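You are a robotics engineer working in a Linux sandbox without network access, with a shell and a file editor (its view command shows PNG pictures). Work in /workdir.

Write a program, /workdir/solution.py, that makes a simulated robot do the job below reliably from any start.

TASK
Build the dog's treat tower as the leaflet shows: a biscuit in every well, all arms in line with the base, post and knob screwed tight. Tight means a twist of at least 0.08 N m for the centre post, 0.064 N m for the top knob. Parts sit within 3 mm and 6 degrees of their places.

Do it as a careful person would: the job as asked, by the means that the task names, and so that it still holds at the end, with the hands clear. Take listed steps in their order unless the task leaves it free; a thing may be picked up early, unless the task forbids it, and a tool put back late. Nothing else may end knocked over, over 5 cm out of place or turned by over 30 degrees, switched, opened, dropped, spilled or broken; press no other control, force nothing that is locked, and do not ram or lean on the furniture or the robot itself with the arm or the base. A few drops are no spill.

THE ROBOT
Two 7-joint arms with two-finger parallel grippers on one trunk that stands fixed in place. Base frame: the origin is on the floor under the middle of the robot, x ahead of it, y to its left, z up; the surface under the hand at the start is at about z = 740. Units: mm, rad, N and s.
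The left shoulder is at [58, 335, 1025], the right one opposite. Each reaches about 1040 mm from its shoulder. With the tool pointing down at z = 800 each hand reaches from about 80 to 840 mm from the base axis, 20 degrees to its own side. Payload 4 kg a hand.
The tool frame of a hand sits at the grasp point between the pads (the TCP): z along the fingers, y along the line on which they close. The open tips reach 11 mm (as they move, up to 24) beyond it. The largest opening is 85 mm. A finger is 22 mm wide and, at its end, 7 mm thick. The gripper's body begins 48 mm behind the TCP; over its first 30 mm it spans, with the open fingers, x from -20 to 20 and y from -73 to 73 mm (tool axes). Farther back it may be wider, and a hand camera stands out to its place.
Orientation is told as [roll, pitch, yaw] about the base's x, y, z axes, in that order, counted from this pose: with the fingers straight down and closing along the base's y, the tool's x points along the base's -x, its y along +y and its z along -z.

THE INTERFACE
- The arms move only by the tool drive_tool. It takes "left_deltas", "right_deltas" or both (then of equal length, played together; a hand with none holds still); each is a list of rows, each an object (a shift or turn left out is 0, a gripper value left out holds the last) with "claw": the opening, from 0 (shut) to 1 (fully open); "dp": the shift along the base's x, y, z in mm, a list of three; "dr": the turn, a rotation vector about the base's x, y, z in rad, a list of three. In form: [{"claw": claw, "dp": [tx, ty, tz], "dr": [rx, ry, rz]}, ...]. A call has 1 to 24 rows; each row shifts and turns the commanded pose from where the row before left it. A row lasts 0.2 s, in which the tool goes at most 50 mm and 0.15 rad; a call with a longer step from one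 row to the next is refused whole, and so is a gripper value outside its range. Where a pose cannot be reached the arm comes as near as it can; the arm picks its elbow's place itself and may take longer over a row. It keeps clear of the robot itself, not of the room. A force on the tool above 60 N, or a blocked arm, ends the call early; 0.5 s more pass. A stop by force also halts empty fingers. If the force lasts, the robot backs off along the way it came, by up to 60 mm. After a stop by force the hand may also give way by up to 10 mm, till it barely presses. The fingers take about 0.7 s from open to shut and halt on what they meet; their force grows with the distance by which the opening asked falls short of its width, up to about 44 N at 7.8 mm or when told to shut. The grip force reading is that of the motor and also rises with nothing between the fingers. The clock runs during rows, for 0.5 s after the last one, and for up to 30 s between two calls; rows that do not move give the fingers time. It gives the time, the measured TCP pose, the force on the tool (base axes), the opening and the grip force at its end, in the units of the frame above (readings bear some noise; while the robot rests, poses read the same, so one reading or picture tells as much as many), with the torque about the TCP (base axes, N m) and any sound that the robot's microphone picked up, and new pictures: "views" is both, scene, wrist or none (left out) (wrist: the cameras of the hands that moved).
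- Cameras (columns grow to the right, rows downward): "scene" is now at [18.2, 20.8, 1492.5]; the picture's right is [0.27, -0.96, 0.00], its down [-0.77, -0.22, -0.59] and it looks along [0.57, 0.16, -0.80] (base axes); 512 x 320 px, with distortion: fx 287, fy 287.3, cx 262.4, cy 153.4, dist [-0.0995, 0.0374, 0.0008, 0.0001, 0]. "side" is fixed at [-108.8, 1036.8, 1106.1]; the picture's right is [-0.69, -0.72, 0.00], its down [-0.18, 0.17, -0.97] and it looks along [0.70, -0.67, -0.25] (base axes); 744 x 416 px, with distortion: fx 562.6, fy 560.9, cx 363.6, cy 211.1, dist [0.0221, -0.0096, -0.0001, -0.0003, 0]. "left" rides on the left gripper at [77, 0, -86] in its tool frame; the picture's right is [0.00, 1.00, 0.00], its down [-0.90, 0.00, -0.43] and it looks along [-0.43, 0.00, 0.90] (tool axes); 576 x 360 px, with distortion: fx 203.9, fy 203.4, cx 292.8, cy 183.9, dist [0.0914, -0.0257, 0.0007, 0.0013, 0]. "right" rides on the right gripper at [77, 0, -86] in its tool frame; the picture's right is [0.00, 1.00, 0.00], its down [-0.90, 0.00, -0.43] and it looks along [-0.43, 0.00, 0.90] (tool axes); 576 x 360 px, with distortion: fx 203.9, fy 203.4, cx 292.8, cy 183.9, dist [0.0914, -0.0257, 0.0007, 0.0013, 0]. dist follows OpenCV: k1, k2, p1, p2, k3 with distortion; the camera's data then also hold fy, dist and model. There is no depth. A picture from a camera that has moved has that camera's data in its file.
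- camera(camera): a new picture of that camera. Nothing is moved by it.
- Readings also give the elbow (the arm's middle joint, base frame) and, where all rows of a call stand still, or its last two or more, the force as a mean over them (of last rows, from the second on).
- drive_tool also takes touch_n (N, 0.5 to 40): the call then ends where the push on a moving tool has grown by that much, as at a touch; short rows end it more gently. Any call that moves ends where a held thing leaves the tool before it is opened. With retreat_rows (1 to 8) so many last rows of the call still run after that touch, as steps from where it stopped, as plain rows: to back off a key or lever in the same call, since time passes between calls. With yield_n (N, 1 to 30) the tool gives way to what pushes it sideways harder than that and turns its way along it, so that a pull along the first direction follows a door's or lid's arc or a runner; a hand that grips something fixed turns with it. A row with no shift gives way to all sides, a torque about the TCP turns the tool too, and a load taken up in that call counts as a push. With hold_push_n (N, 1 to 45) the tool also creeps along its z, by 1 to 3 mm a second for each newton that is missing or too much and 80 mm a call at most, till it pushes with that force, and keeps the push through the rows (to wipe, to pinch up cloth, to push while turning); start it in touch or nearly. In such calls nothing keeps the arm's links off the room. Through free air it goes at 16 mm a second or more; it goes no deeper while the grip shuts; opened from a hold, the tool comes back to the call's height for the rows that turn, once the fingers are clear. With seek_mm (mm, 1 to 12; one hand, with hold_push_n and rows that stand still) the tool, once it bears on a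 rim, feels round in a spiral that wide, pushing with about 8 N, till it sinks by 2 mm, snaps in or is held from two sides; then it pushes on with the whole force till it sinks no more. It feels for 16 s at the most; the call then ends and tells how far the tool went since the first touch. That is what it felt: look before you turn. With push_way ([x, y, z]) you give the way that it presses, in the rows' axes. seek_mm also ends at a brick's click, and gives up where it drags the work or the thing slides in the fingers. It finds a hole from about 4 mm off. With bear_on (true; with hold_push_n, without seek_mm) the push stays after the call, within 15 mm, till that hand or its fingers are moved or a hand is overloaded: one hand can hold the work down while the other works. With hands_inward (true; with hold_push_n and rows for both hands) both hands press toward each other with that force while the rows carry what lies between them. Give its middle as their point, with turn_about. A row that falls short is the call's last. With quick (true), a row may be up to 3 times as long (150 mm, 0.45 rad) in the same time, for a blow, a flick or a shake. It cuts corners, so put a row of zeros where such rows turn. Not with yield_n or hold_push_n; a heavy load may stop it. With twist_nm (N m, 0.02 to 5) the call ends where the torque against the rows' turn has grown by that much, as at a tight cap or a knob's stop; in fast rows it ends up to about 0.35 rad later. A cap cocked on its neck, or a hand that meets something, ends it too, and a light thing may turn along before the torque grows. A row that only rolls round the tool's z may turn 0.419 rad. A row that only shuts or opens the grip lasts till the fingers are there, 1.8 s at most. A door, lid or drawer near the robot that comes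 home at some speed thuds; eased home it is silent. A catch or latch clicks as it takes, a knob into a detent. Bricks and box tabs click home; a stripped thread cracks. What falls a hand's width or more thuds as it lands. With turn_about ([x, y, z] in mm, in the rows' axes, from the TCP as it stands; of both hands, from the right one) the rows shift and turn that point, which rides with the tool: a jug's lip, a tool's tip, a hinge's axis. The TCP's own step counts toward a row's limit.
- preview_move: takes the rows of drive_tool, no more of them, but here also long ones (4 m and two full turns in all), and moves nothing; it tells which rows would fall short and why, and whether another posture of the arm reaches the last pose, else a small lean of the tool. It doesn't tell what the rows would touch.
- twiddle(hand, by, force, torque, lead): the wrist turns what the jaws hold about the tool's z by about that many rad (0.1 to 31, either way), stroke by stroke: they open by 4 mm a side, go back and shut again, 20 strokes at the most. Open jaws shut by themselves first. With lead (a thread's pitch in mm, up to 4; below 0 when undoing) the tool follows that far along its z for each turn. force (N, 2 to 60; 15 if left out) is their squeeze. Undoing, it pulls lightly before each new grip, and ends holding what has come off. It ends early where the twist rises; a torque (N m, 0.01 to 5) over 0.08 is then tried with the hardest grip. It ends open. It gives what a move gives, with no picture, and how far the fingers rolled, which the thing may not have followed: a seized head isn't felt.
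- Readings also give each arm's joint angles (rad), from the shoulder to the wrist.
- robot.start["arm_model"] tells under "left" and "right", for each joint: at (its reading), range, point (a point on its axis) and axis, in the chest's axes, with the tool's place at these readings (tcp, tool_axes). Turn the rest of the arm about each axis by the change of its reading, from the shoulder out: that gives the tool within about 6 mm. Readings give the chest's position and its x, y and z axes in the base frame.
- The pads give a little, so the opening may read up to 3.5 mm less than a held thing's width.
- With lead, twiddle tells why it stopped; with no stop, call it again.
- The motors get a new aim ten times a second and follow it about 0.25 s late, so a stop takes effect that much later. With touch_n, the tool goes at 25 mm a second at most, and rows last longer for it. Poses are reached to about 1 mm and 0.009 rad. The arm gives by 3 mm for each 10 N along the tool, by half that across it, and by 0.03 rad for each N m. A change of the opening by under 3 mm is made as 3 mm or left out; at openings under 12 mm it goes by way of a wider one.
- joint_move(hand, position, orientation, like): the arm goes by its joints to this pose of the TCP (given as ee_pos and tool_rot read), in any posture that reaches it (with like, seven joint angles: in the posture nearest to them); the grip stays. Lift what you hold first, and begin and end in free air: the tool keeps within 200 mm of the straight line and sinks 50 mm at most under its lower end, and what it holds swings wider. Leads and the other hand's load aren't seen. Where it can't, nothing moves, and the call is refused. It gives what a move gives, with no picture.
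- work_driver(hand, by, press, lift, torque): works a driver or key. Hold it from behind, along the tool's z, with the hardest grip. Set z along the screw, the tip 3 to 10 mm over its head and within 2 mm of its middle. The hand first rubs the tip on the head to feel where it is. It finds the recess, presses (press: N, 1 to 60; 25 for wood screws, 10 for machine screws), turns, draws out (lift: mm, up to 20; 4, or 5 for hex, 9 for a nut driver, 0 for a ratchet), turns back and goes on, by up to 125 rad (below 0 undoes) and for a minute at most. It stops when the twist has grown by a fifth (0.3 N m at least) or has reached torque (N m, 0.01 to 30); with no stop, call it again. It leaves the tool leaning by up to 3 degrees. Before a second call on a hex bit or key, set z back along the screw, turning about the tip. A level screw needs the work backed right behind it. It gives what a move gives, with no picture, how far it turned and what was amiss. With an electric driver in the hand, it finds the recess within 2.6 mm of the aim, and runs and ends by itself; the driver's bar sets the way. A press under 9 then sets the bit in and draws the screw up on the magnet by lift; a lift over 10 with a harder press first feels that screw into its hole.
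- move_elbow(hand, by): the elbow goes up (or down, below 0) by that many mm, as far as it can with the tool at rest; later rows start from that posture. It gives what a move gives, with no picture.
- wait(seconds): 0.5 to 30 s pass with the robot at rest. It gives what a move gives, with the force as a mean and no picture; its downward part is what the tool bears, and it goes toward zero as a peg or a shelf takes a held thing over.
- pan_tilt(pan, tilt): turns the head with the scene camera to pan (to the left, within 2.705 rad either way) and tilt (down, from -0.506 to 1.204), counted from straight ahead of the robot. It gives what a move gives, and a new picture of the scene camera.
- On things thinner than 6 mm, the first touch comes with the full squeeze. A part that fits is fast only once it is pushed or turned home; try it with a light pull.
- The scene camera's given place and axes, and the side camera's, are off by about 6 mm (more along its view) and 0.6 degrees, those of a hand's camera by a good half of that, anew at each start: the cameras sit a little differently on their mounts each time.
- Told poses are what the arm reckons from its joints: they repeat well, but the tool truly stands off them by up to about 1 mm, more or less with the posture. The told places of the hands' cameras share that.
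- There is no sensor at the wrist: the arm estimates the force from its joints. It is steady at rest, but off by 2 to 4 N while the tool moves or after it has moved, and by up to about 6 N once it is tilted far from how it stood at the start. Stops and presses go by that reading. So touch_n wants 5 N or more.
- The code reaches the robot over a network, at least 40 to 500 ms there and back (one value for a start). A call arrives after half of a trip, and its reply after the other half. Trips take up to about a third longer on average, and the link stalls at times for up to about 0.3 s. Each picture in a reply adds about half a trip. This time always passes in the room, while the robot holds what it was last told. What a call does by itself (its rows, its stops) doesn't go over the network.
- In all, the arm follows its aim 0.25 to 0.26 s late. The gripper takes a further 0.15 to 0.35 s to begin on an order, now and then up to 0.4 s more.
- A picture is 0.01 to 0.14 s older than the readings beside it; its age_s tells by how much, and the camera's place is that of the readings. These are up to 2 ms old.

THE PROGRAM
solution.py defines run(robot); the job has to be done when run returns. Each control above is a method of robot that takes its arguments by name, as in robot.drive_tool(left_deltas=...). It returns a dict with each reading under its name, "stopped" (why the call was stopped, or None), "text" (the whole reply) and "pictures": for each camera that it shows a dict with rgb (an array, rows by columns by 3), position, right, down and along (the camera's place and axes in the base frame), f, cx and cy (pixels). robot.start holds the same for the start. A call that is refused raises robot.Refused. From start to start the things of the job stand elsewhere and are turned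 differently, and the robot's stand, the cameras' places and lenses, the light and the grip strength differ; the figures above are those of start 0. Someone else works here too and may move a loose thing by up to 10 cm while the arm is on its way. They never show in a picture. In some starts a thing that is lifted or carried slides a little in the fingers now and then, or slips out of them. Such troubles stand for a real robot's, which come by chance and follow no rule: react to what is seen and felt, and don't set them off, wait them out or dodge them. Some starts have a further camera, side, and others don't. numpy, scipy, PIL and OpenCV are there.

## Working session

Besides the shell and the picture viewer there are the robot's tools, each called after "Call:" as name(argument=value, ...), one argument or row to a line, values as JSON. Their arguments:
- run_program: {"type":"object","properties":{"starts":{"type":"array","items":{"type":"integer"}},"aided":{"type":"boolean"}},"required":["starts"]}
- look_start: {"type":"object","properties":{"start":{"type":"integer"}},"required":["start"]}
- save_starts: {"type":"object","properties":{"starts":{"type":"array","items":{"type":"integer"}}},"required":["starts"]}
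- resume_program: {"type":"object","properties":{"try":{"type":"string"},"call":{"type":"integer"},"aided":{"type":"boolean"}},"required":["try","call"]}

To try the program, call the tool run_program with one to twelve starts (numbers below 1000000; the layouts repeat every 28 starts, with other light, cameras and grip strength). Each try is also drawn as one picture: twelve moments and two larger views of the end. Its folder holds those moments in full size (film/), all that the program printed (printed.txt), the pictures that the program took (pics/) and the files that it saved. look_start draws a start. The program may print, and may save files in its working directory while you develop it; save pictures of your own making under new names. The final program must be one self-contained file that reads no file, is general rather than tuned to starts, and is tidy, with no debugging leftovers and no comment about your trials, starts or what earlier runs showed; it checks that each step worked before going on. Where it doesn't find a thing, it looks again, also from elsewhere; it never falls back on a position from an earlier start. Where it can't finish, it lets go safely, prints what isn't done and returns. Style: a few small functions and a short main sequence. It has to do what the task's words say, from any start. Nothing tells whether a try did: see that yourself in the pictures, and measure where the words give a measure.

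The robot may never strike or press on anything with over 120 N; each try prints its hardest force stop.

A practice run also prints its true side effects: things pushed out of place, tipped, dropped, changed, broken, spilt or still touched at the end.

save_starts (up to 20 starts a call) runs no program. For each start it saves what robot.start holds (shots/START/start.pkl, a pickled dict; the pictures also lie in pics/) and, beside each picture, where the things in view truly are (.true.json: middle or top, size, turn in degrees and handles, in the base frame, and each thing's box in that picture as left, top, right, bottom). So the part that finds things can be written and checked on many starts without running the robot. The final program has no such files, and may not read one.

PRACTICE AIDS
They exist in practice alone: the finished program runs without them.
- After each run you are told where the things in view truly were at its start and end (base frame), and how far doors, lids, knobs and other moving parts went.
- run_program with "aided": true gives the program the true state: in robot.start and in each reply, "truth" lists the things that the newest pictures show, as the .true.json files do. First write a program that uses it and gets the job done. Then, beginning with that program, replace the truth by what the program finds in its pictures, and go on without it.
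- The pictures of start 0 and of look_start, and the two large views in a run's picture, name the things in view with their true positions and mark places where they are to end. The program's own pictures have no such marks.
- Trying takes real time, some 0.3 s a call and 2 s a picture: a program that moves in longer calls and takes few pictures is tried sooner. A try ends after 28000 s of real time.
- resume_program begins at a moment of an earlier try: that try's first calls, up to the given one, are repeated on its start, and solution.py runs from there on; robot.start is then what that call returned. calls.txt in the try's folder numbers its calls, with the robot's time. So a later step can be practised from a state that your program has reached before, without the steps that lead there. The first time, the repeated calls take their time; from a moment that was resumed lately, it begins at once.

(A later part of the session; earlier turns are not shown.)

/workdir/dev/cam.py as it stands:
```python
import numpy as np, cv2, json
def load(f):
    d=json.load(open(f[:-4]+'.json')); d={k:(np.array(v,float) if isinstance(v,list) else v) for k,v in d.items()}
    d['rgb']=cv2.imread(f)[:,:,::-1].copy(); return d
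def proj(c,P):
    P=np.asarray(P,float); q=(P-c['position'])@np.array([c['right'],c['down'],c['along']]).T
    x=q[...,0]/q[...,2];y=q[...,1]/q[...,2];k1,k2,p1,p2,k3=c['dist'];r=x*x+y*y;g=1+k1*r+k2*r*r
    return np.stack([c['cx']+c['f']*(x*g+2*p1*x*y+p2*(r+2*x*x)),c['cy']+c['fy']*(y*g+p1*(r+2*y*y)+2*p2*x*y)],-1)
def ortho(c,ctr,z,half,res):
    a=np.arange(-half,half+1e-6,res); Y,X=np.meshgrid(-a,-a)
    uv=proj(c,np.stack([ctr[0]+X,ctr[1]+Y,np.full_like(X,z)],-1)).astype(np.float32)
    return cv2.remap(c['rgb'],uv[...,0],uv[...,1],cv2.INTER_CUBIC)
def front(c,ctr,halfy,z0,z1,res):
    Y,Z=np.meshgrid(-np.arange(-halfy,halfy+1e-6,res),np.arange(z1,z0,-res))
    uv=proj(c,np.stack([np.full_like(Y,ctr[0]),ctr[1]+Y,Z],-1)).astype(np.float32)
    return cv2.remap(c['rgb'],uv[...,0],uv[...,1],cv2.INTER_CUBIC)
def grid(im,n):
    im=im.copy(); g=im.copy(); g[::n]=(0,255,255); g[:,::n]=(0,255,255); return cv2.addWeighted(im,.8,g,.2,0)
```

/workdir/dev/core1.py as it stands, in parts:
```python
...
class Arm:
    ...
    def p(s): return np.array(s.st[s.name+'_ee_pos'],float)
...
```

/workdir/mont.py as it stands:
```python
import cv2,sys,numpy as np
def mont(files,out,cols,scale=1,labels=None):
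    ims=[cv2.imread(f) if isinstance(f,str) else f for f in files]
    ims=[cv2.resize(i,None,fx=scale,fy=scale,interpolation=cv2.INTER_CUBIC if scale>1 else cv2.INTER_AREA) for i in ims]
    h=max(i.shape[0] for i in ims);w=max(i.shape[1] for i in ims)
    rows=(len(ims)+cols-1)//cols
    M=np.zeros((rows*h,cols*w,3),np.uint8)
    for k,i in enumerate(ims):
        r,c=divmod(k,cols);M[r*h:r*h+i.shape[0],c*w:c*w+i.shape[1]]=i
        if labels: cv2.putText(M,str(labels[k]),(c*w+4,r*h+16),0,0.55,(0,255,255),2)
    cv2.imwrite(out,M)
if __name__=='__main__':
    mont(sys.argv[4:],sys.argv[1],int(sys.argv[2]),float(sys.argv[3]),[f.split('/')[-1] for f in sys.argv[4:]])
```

```bash
cd /workdir && cat solution.py && cat dev/col.py && cat shots/0/pics/000_right.json && cat shots/0/pics/000_scene.true.json | head -c 5000
```

```text
import numpy as np, cv2, pickle
from scipy.spatial.transform import Rotation as Rot
R0=np.diag([-1.,1.,-1.])
def rot(yaw=0,tilt=0): return Rot.from_euler('xyz',[0,tilt,yaw]).as_matrix()@R0
def wrap(a,per=2*np.pi): return (a+per/2)%per-per/2
def unit(a): return np.array([np.cos(a),np.sin(a),0])
Z=np.array([0,0,1.])
class Arm:
    def __init__(s,robot,name,st):
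        s.robot=robot;s.name=name;s.st=st;s.side=1 if name=='left' else -1; s.sh=np.array([58,335.*s.side,1025])
    @property
    def p(s): return np.array(s.st[s.name+'_ee_pos'],float)
    @property
    def R(s): return Rot.from_euler('xyz',s.st[s.name+'_tool_rot']).as_matrix()@R0
    def az(s,p): return np.arctan2(p[1]-s.sh[1],p[0]-s.sh[0])
    def out(s,p): return s.az(p)+s.side*np.pi
    @property
    def yaw(s):
        y=s.st[s.name+'_tool_rot'][2]; g=s.out(s.p)-s.side*s.st[s.name+'_joint angles'][6]; return g+wrap(y-g)
    @property
    def tilt(s): return s.st[s.name+'_tool_rot'][1]
    def info(s):
        n=s.name;t=s.st
        return f"{n} t={t['clock']} p={t[n+'_ee_pos']} r={t[n+'_tool_rot']} F={t[n+'_wrist_force']} T={t[n+'_wrist_torque']} w={t[n+'_grip_width']} g={t[n+'_grip_force']} q7={t[n+'_joint angles'][6]} {(t['stopped'] or '')[:70]}"
    def drive(s,rows,**k):
        r=s.robot.drive_tool(**{s.name+'_deltas':rows},**k); s.st.update(r); return r
    def go(s,p,yaw=None,tilt=None,claw=None,step=45,**k):
        y0,t0=s.yaw,s.tilt; yaw=y0 if yaw is None else yaw; tilt=t0 if tilt is None else tilt
        dp=np.array(p,float)-s.p
        n=int(max(1,np.ceil(np.linalg.norm(dp)/step),np.ceil(np.hypot(yaw-y0,tilt-t0)/0.13)))
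        Rs=[s.R]+[rot(y0+(yaw-y0)*i/n,t0+(tilt-t0)*i/n) for i in range(1,n+1)]
        rows=[{'dp':(dp/n).tolist(),'dr':Rot.from_matrix(b@a.T).as_rotvec().tolist()} for a,b in zip(Rs,Rs[1:])]
        if claw is not None: rows[0]['claw']=claw
        for i in range(0,n,24): r=s.drive(rows[i:i+24],**k)
        return r
    def fine(s,p,yaw,tilt,**k):
        s.go(p,yaw,tilt,**k)
        for i in range(2):
            if np.linalg.norm((s.p-p)[:2])>0.6: s.go(p,yaw,tilt)
        if np.linalg.norm(s.p-p)>2: print('MISS',np.round(s.p-p,1),s.st['text'][-300:])
    def grip(s,mm): return s.drive([{'claw':mm/85}])
    def shot(s):
        r=s.robot.camera(camera=s.name); s.truth=r.get('truth')
        return r['pictures'][s.name]
    def see(s,name):
        s.shot(); return [t for t in s.truth if name in t['name']]
def show(ts):
    for t in ts: print('   T',t['name'],t['centre'],t['yaw'],t['tilt'],t['foot_top_z'])
def hole(t):
    a=np.radians(t['yaw']+90); return np.array(t['centre'])*[1,1,0]-unit(a)*(18 if 'base' in t['name'] else 16.5),a
def short(r):
    return ' | '.join(l for l in r['text'].split('\n') if not l.startswith(('left_','right_','chest','head','clock','right joints','left joints')))
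def near_arm(a,d): return d+wrap(a-d,2*np.pi/3)
def plate(A,name,z0,th,guess,B,tilt=0.35):
    A.go([*A.p[:2],950]); g=np.array([*guess,900.]); y=A.out(g); A.go(g-unit(A.az(g))*60,y,tilt,claw=0.9)
    for i in range(2):
        h,a=hole(A.see(name)[0]); y=near_arm(a,A.out(h)); p=h+unit(y)*45+Z*(740+24)
        A.fine(p+Z*45,y,tilt)
    A.shot(); A.fine(p,y,tilt); print(A.info()); A.grip(0); print(A.info()); show(A.see(name))
    A.go(p+Z*25); print(A.info()); show(A.see(name))
    A.go(p+Z*140); 
    h,a=B; y=near_arm(a,A.out(h)); p=h+unit(y)*45+Z*(z0+24)
    q=p.copy(); q[2]=864+24+12
    A.go(q+unit(y)*110,y,tilt); show(A.see(name)); A.fine(q,y,tilt); print(A.info()); show(A.see(name))
    r=A.go(p-Z*3,step=10,touch_n=8); print(A.info()); show(A.see(name)); A.grip(70); print(A.info())
    A.go([*(A.p+unit(y)*0)[:2],900]); show(A.see(name)+[t for t in A.truth if 'base' in t['name']]); 
    return hole([t for t in A.truth if 'base' in t['name']][0])
def turn(A,ang,dz=0,step=0.4,**k):
    n=int(np.ceil(abs(ang)/step)); return A.drive([{'dr':[0,0,ang/n],'dp':[0,0,dz/n]}]*n,**k)
def tz(robot,A):
    r=robot.wait(seconds=1); A.st.update(r); return r['right_wrist_torque'][2]
def tr(robot):
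    r=robot.camera(camera='right'); print('    ',[(t['name'][:5],t['centre'],t['yaw']) for t in r['truth'] if t['name'][:3] in('top','puz','cen')]); return r
def run(robot):
    st=dict(robot.start); st.update(robot.wait(seconds=0.5)); L=Arm(robot,'left',st); A=Arm(robot,'right',st)
    A.go(A.p+Z*30); k=np.array([541,-350,0.]); A.go(k+Z*900,A.out(k),0,claw=0.75)
    y=A.out(k); A.fine(k+Z*800,y,0); A.fine(k+Z*768,y,0); A.grip(0); A.go(k+Z*920); h=np.array([486.3,186.6,0]); y=A.out(h); A.go(h+Z*920,y,0)
    for off in ([0,0],[-1,0],[0,1],[1,0],[0,-1]):
        A.fine(h+Z*897+[*off,0],y,0); A.go(A.p-Z*12,touch_n=6,step=3); print(off,A.p)
        if A.p[2]<890: break
    A.grip(55); p=A.p-Z*1.5; y0=y+2.6
    for i in range(8):
        A.go(p-Z*i*1.05,y0,0); A.grip(0); turn(A,-5.3,-1.05); A.grip(55); 
        if i>5: tr(robot)
        turn(A,5.3)
    A.go(p-Z*9,y0,0)
    for i in range(5):
        A.grip(0); turn(A,-0.8); t1=tz(robot,A); F=A.st['right_wrist_force']; A.grip(55); print('free',round(t1-tz(robot,A),2),F); tr(robot)
    for w,push in ((40,25),(38,25),(0,25),(0,15)):
        A.go(p-Z*9,y0,0); A.grip(w); g=A.st['right_grip_force']; A.drive([{'dp':[0,0,0]}]*4,hold_push_n=push)
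        for i in range(3):
            r=turn(A,-0.3); t1=tz(robot,A); print(w,g,t1,A.st['right_wrist_force'],short(r)[:100])
        A.grip(55); print('twist',round(t1-tz(robot,A),2)); tr(robot)
    A.go(p-Z*9,y0,0); r=robot.twiddle(hand='right',by=3,lead=1.25,force=30,torque=0.15); st.update(r); print(short(r)); tr(robot)
    A.go(A.p+Z*60)
import sys; sys.path.insert(0,'dev')
from cam import *
import glob,collections
S=collections.defaultdict(list)
def unit(a): return np.array([np.cos(a),np.sin(a),0])
for s in range(28):
  T={}
  for f in glob.glob(f'shots/{s}/pics/*.true.json'):
    for t in json.load(open(f))['things']: T[t['name'],tuple(t['centre'])]=t
  for cam in ('left','right'):
    c=load(f'shots/{s}/pics/000_{cam}.png'); im=cv2.GaussianBlur(c['rgb'].astype(np.float32),(0,0),0.8)
    v=im.max(2); sat=1-im.min(2)/(v+1e-3)
    sel=(v>25)&(v<110)&(sat<0.35); sel[215:]=False; sel[:100]=False
    tab=np.median(im[sel],0); S['table'].append((tab,tab))
    for t in T.values():
      n=t['name'].split(); n=n[0] if n[0] not in('round','centre','puzzle') else n[1]
      ctr=np.array(t['centre']); ctr[2]=t['foot_top_z'][1]; a=np.radians(t['yaw']+90)
      if n in('blue','red','yellow','green','base'):
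        h=ctr-unit(a)*(18 if n=='base' else 16.5); P=[h+unit(a+k*2.094)*r for k in range(3) for r in ((30,60,85) if n in('base','green') else (30,))]
      elif n=='biscuit': P=[ctr]
      elif n=='post': n='holder'; P=[np.array([*ctr[:2],768])+unit(k)*20 for k in (2.3,3.14,4)]
      else: continue
      for p in P:
        u,w=proj(c,p)
        if 5<u<570 and 5<w<215: S[n].append((im[int(w+.5),int(u+.5)],tab))
for n,L in S.items():
  a=np.array([x[0] for x in L]); t=np.array([x[1] for x in L])
  for lab,x in (('raw',a),('wb',a/t*t.mean(1,keepdims=True)*[.93,.97,1.1])):
    hsv=cv2.cvtColor(x[None].astype(np.float32)/255,cv2.COLOR_RGB2HSV)[0]; hsv[:,0]=(hsv[:,0]+60)%360-60
    q=[1,10,50,90,99]
    print(f'{n:8}{lab:4}{len(L):4} H',np.percentile(hsv[:,0],q).round(),'S',np.percentile(hsv[:,1],q).round(2),'V',np.percentile(hsv[:,2]*255,q).round(), 'V/t',np.percentile(x.max(1)/t.mean(1),q).round(1) if lab=='wb' else '')
t=np.array([x[0] for x in S['table']]); print(np.percentile(t/t.mean(1,keepdims=True),[0,10,50,90,100],axis=0).round(2))
{"position": [365.3, -129.2, 1128.3], "right": [-0.0019, 1.0, 0.0009], "down": [0.9025, 0.0014, 0.4307], "along": [0.4307, 0.0016, -0.9025], "f": 203.9, "cx": 292.8, "cy": 183.9, "fy": 203.4, "dist": [0.0914, -0.0257, 0.0007, 0.0013, 0], "model": "radial", "age_s": 0.08}{"time_s": 0.0, "things": [{"name": "puzzle base", "centre": [486.0, 168.0, 755.0], "size": [197.0, 180.0, 30.0], "yaw": 175.0, "tilt": 0, "foot_top_z": [740.0, 770.0], "box": [221, 136, 287, 192]}, {"name": "blue tier", "centre": [617.0, 642.0, 750.0], "size": [168.0, 153.0, 20.0], "yaw": 49.0, "tilt": 0, "foot_top_z": [740.0, 760.0], "box": [123, 90, 171, 123]}, {"name": "round biscuit", "centre": [441.0, -7.0, 750.0], "size": [26.0, 26.0, 13.0], "yaw": -98.0, "tilt": 0,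 "foot_top_z": [744.0, 757.0], "box": [307, 191, 317, 200]}, {"name": "round biscuit", "centre": [433.0, -62.0, 750.0], "size": [26.0, 26.0, 13.0], "yaw": -81.0, "tilt": 0, "foot_top_z": [744.0, 757.0], "box": [325, 198, 335, 208]}, {"name": "round biscuit", "centre": [425.0, -118.0, 750.0], "size": [26.0, 26.0, 13.0], "yaw": -64.0, "tilt": 0, "foot_top_z": [744.0, 757.0], "box": [345, 205, 354, 214]}, {"name": "yellow tier", "centre": [466.0, 422.0, 750.0], "size": [168.0, 153.0, 20.0], "yaw": -90.0, "tilt": 0, "foot_top_z": [740.0, 760.0], "box": [147, 136, 198, 182]}, {"name": "round biscuit", "centre": [481.0, -13.0, 750.0], "size": [26.0, 26.0, 13.0], "yaw": -58.0, "tilt": 0, "foot_top_z": [744.0, 757.0], "box": [311, 180, 320, 189]}, {"name": "round biscuit", "centre": [473.0, -68.0, 750.0], "size": [26.0, 26.0, 13.0], "yaw": -41.0, "tilt": 0, "foot_top_z": [744.0, 757.0], "box": [330, 186, 339, 196]}, {"name": "round biscuit", "centre": [464.0, -123.0, 750.0], "size": [26.0, 26.0, 13.0], "yaw": -24.0, "tilt": 0, "foot_top_z": [744.0, 757.0], "box": [348, 193, 358, 203]}, {"name": "red tier", "centre": [716.0, 376.0, 750.0], "size": [168.0, 153.0, 20.0], "yaw": -26.0, "tilt": 0, "foot_top_z": [740.0, 760.0], "box": [205, 92, 249, 128]}, {"name": "round biscuit", "centre": [520.0, -18.0, 750.0], "size": [26.0, 26.0, 13.0], "yaw": -18.0, "tilt": 0, "foot_top_z": [744.0, 757.0], "box": [316, 169, 325, 178]}, {"name": "round biscuit", "centre": [512.0, -74.0, 750.0], "size": [26.0, 26.0, 13.0], "yaw": -1.0, "tilt": 0, "foot_top_z": [744.0, 757.0], "box": [333, 176, 342, 185]}, {"name": "round biscuit", "centre": [504.0, -129.0, 750.0], "size": [26.0, 26.0, 13.0], "yaw": 16.0, "tilt": 0, "foot_top_z": [744.0, 757.0], "box": [352, 183, 360, 191]}, {"name": "green cover",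 "centre": [697.0, 33.0, 746.0], "size": [168.0, 153.0, 12.0], "yaw": -88.0, "tilt": 0, "foot_top_z": [740.0, 752.0], "box": [286, 112, 337, 151]}, {"name": "spacer ring", "centre": [533.0, -236.0, 745.0], "size": [36.0, 36.0, 10.0], "yaw": -46.0, "tilt": 0, "foot_top_z": [740.0, 750.0], "box": [385, 182, 399, 194]}, {"name": "centre post", "centre": [672.0, -221.0, 795.0], "size": [16.0, 16.0, 102.0], "yaw": -112.0, "tilt": 0, "foot_top_z": [744.0, 846.0], "box": [388, 131, 401, 149]}]}
```

```bash
cd /workdir && python3 mont.py v/a.png 2 1 shots/0/pics/000_scene.png shots/0/pics/000_side.png shots/0/pics/000_left.png shots/0/pics/000_right.png; python3 mont.py v/b.png 3 1 $(for s in 1 2 3 4 5 6 7 8 9 10 11 12; do echo shots/$s/pics/000_scene.png; done); ls runs/007_start0/pics runs/003_start0/pics runs/004_start0/pics runs/008_start0/pics runs/009_start0/pics
```

```text
runs/003_start0/pics:
000_left.json
000_left.png
000_right.json
000_right.png
000_scene.json
000_scene.png
000_side.json
000_side.png
002_left.json
002_left.png
004_left.json
004_left.png
007_left.json
007_left.png
011_left.json
011_left.png
013_left.json
013_left.png
015_left.json
015_left.png
018_left.json
018_left.png
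022_right.json
022_right.png
024_right.json
024_right.png
027_right.json
027_right.png
029_right.json
029_right.png
032_right.json
032_right.png
035_right.json
035_right.png
038_right.json
038_right.png
040_right.json
040_right.png
042_right.json
042_right.png

runs/004_start0/pics:
000_left.json
000_left.png
000_right.json
000_right.png
000_scene.json
000_scene.png
000_side.json
000_side.png
015_scene.json
015_scene.png
019_right.json
019_right.png
022_right.json
022_right.png
024_right.json
024_right.png
025_scene.json
025_scene.png
027_right.json
027_right.png
032_right.json
032_right.png
033_scene.json
033_scene.png
035_left.json
035_left.png
038_right.json
038_right.png
039_left.json
039_left.png
040_scene.json
040_scene.png

runs/007_start0/pics:
145_right.json
145_right.png
160_left.json
160_left.png
165_left.json
165_left.png
167_left.json
167_left.png
171_left.json
171_left.png
176_left.json
176_left.png
178_left.json
178_left.png
181_left.json
181_left.png
185_left.json
185_left.png
188_left.json
188_left.png
191_left.json
191_left.png
195_right.json
195_right.png
199_right.json
199_right.png
203_right.json
203_right.png
205_right.json
205_right.png
210_right.json
210_right.png
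216_right.json
216_right.png
219_right.json
219_right.png
221_right.json
221_right.png
225_right.json
225_right.png
227_right.json
227_right.png
234_right.json
234_right.png
239_right.json
239_right.png
243_right.json
243_right.png
245_right.json
245_right.png
248_right.json
248_right.png
250_right.json
250_right.png
255_right.json
255_right.png
260_right.json
260_right.png
264_left.json
264_left.png
267_left.json
267_left.png
269_left.json
269_left.png
272_left.json
272_left.png
274_left.json
274_left.png
277_left.json
277_left.png
281_left.json
281_left.png
284_left.json
284_left.png
287_left.json
287_left.png
291_right.json
291_right.png
293_right.json
293_right.png
298_right.json
298_right.png
300_right.json
300_right.png
307_right.json
307_right.png
312_right.json
312_right.png
316_left.json
316_left.png
319_left.json
319_left.png
324_left.json
324_left.png
328_left.json
328_left.png
330_left.json
330_left.png
333_left.json
333_left.png
336_left.json
336_left.png
338_left.json
338_left.png
341_left.json
341_left.png
346_right.json
346_right.png
348_right.json
348_right.png
353_right.json
353_right.png
355_right.json
355_right.png
359_right.json
359_right.png
365_right.json
365_right.png
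369_right.json
369_right.png
373_right.json
373_right.png
375_right.json
375_right.png
379_right.json
379_right.png
381_right.json
381_right.png
384_right.json
384_right.png
389_right.json
389_right.png
391_right.json
391_right.png
394_right.json
394_right.png

runs/008_start0/pics:
366_right.json
366_right.png
372_left.json
372_left.png
374_left.json
374_left.png
376_left.json
376_left.png
380_left.json
380_left.png
382_left.json
382_left.png
385_left.json
385_left.png
389_left.json
389_left.png
391_left.json
391_left.png
394_left.json
394_left.png
398_right.json
398_right.png
401_right.json
401_right.png
403_right.json
403_right.png
407_right.json
407_right.png
409_right.json
409_right.png
412_right.json
412_right.png
416_right.json
416_right.png
418_right.json
418_right.png
421_right.json
421_right.png
423_right.json
423_right.png
428_right.json
428_right.png
432_right.json
432_right.png
434_right.json
434_right.png
436_right.json
436_right.png
440_right.json
440_right.png

runs/009_start0/pics:
442_right.json
442_right.png
448_right.json
448_right.png
454_right.json
454_right.png
459_right.json
459_right.png
462_right.json
462_right.png
469_left.json
469_left.png
470_right.json
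470_right.png
482_left.json
482_left.png
483_right.json
483_right.png
504_left.json
504_left.png
505_left.json
505_left.png
```

View /workdir/v/a.png

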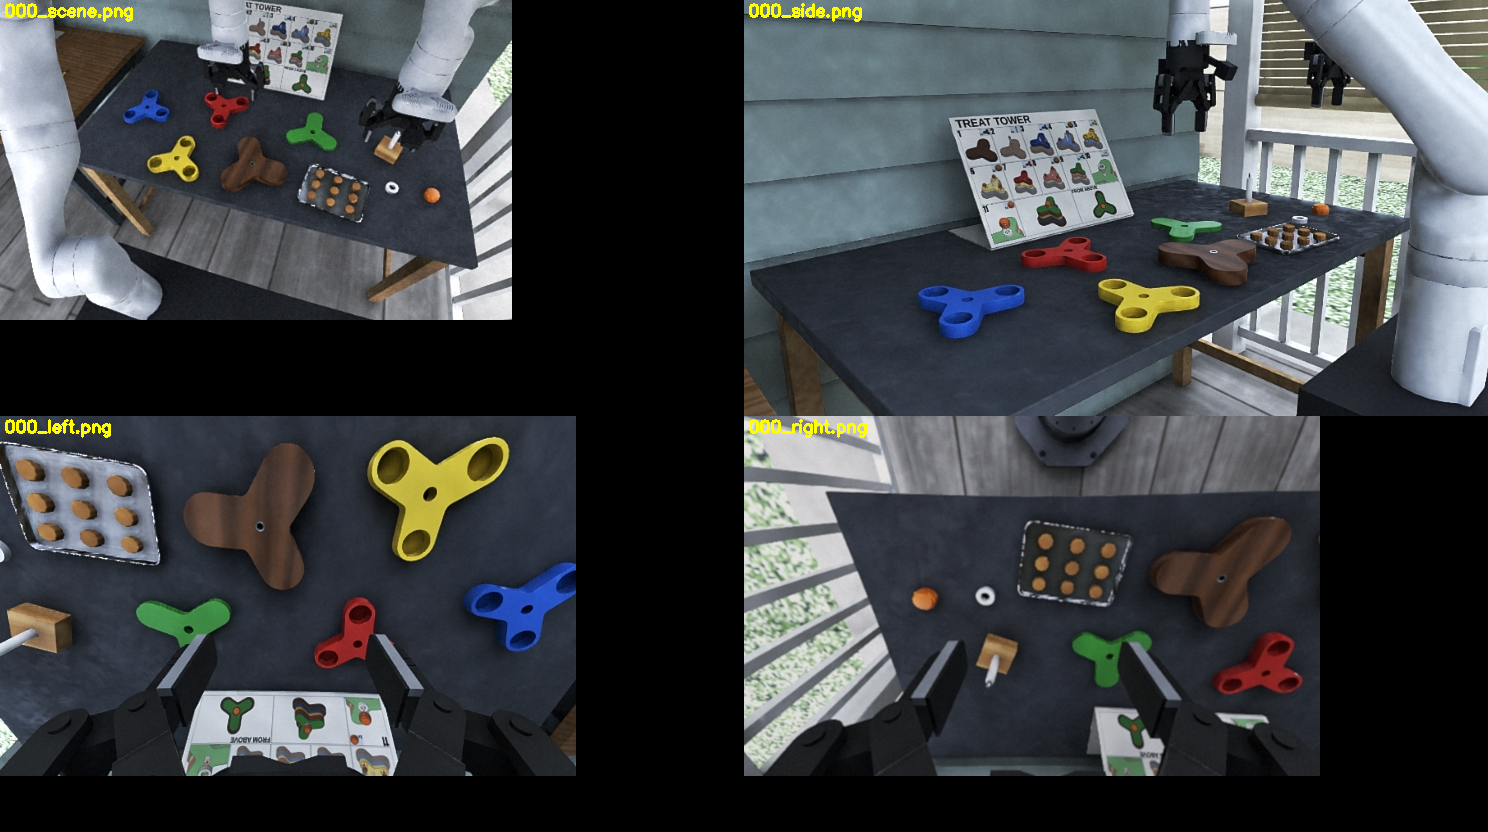

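View /workdir/v/b.png

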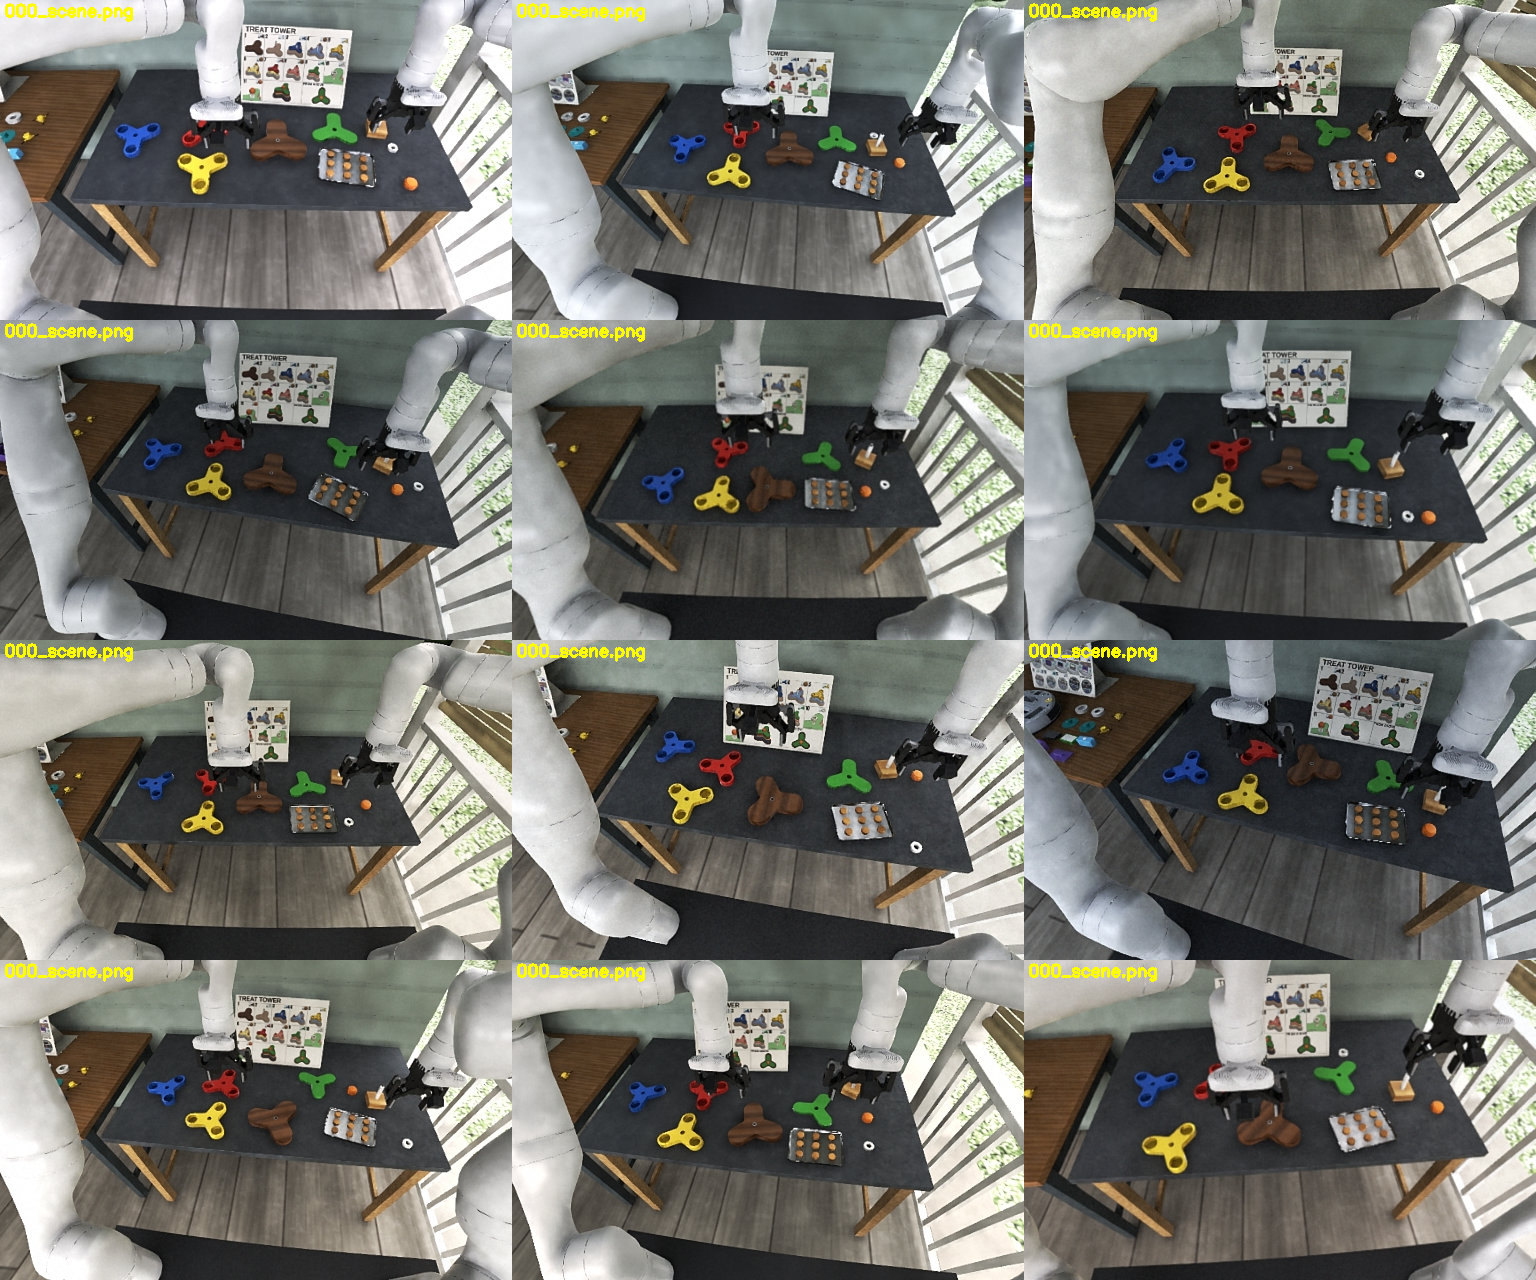

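```bash
cd /workdir && cat > dev/layouts.py <<'E'
import json,glob,numpy as np,cv2,sys
sys.path.insert(0,'.')
def unit(a): return np.array([np.cos(a),np.sin(a)])
def things(s):
    T={}
    for f in glob.glob(f'shots/{s}/pics/*.true.json'):
        for t in json.load(open(f))['things']: T[t['name'],tuple(t['centre'])]=t
    return list(T.values())
if __name__=='__main__':
  from mont import mont
  ims=[];names=set()
  for s in range(28):
    k=0.27; im=np.full((int(750*k),int(1400*k),3),60,np.uint8)
    P=lambda p:(int((780-p[1])*k),int((1100-p[0])*k))
    for t in things(s):
        n=t['name'];names.add(n);c=np.array(t['centre'][:2]);a=np.radians(t['yaw']+90)
        col={'blue':(255,80,0),'yellow':(0,220,220),'red':(0,0,230),'green':(0,200,0),'puzzle':(40,80,140)}.get(n.split()[0])
        if col:
            b='base' in n;h=c-unit(a)*(18 if b else 16.5)
            for j in range(3): cv2.line(im,P(h),P(h+unit(a+j*2.094)*(72 if b else 66)),col,int((72 if b else 54)*k))
            if b: print(s,h.round(),'R',np.hypot(*(h-[58,-335])).round(),'L',np.hypot(*(h-[58,335])).round())
        elif t['size'][0]>50:
            cv2.polylines(im,[np.array([P(c+unit(a-np.pi/2)*t['size'][0]/2*i+unit(a)*t['size'][1]/2*j) for i,j in((1,1),(1,-1),(-1,-1),(-1,1))])],True,(200,200,200),1)
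        else: cv2.circle(im,P(c),int(t['size'][0]/2*k+.5),(255,255,255) if 'ring' in n else (255,0,255) if 'post' in n else (0,140,255),-1)
    for y in(335,-335): cv2.circle(im,P((58,y)),int(695*k),(120,120,120),1)
    ims.append(im)
  mont(ims,'v/a.png',4,1,list(range(28)));print(names)
E
python3 dev/layouts.py
```

```text
0 [488. 186.] R 675.0 L 455.0
1 [698. -43.] R 704.0 L 743.0
2 [687.  14.] R 719.0 L 706.0
3 [654. -24.] R 672.0 L 696.0
4 [625.  93.] R 710.0 L 617.0
5 [546.  32.] R 611.0 L 574.0
6 [640.  24.] R 684.0 L 660.0
7 [663.  30.] R 707.0 L 677.0
8 [500. 100.] R 620.0 L 501.0
9 [743. 144.] R 836.0 L 711.0
10 [598.  16.] R 645.0 L 627.0
11 [574. 153.] R 710.0 L 547.0
12 [553.  14.] R 606.0 L 590.0
13 [685. 130.] R 781.0 L 660.0
14 [606. 131.] R 720.0 L 585.0
15 [621. 168.] R 755.0 L 587.0
16 [665. 111.] R 753.0 L 647.0
17 [598.  21.] R 647.0 L 625.0
18 [650.  23.] R 692.0 L 669.0
19 [635. 180.] R 773.0 L 597.0
20 [677.  21.] R 714.0 L 694.0
21 [579.  19.] R 630.0 L 609.0
22 [664. 123.] R 759.0 L 642.0
23 [642. -33.] R 658.0 L 690.0
24 [528.   6.] R 580.0 L 574.0
25 [588.  26.] R 641.0 L 613.0
26 [718.  31.] R 754.0 L 727.0
27 [637. 132.] R 744.0 L 613.0
{'round biscuit', 'green cover', 'spacer ring', 'red tier', 'blue tier', 'yellow tier', 'puzzle base', 'centre post'}
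```

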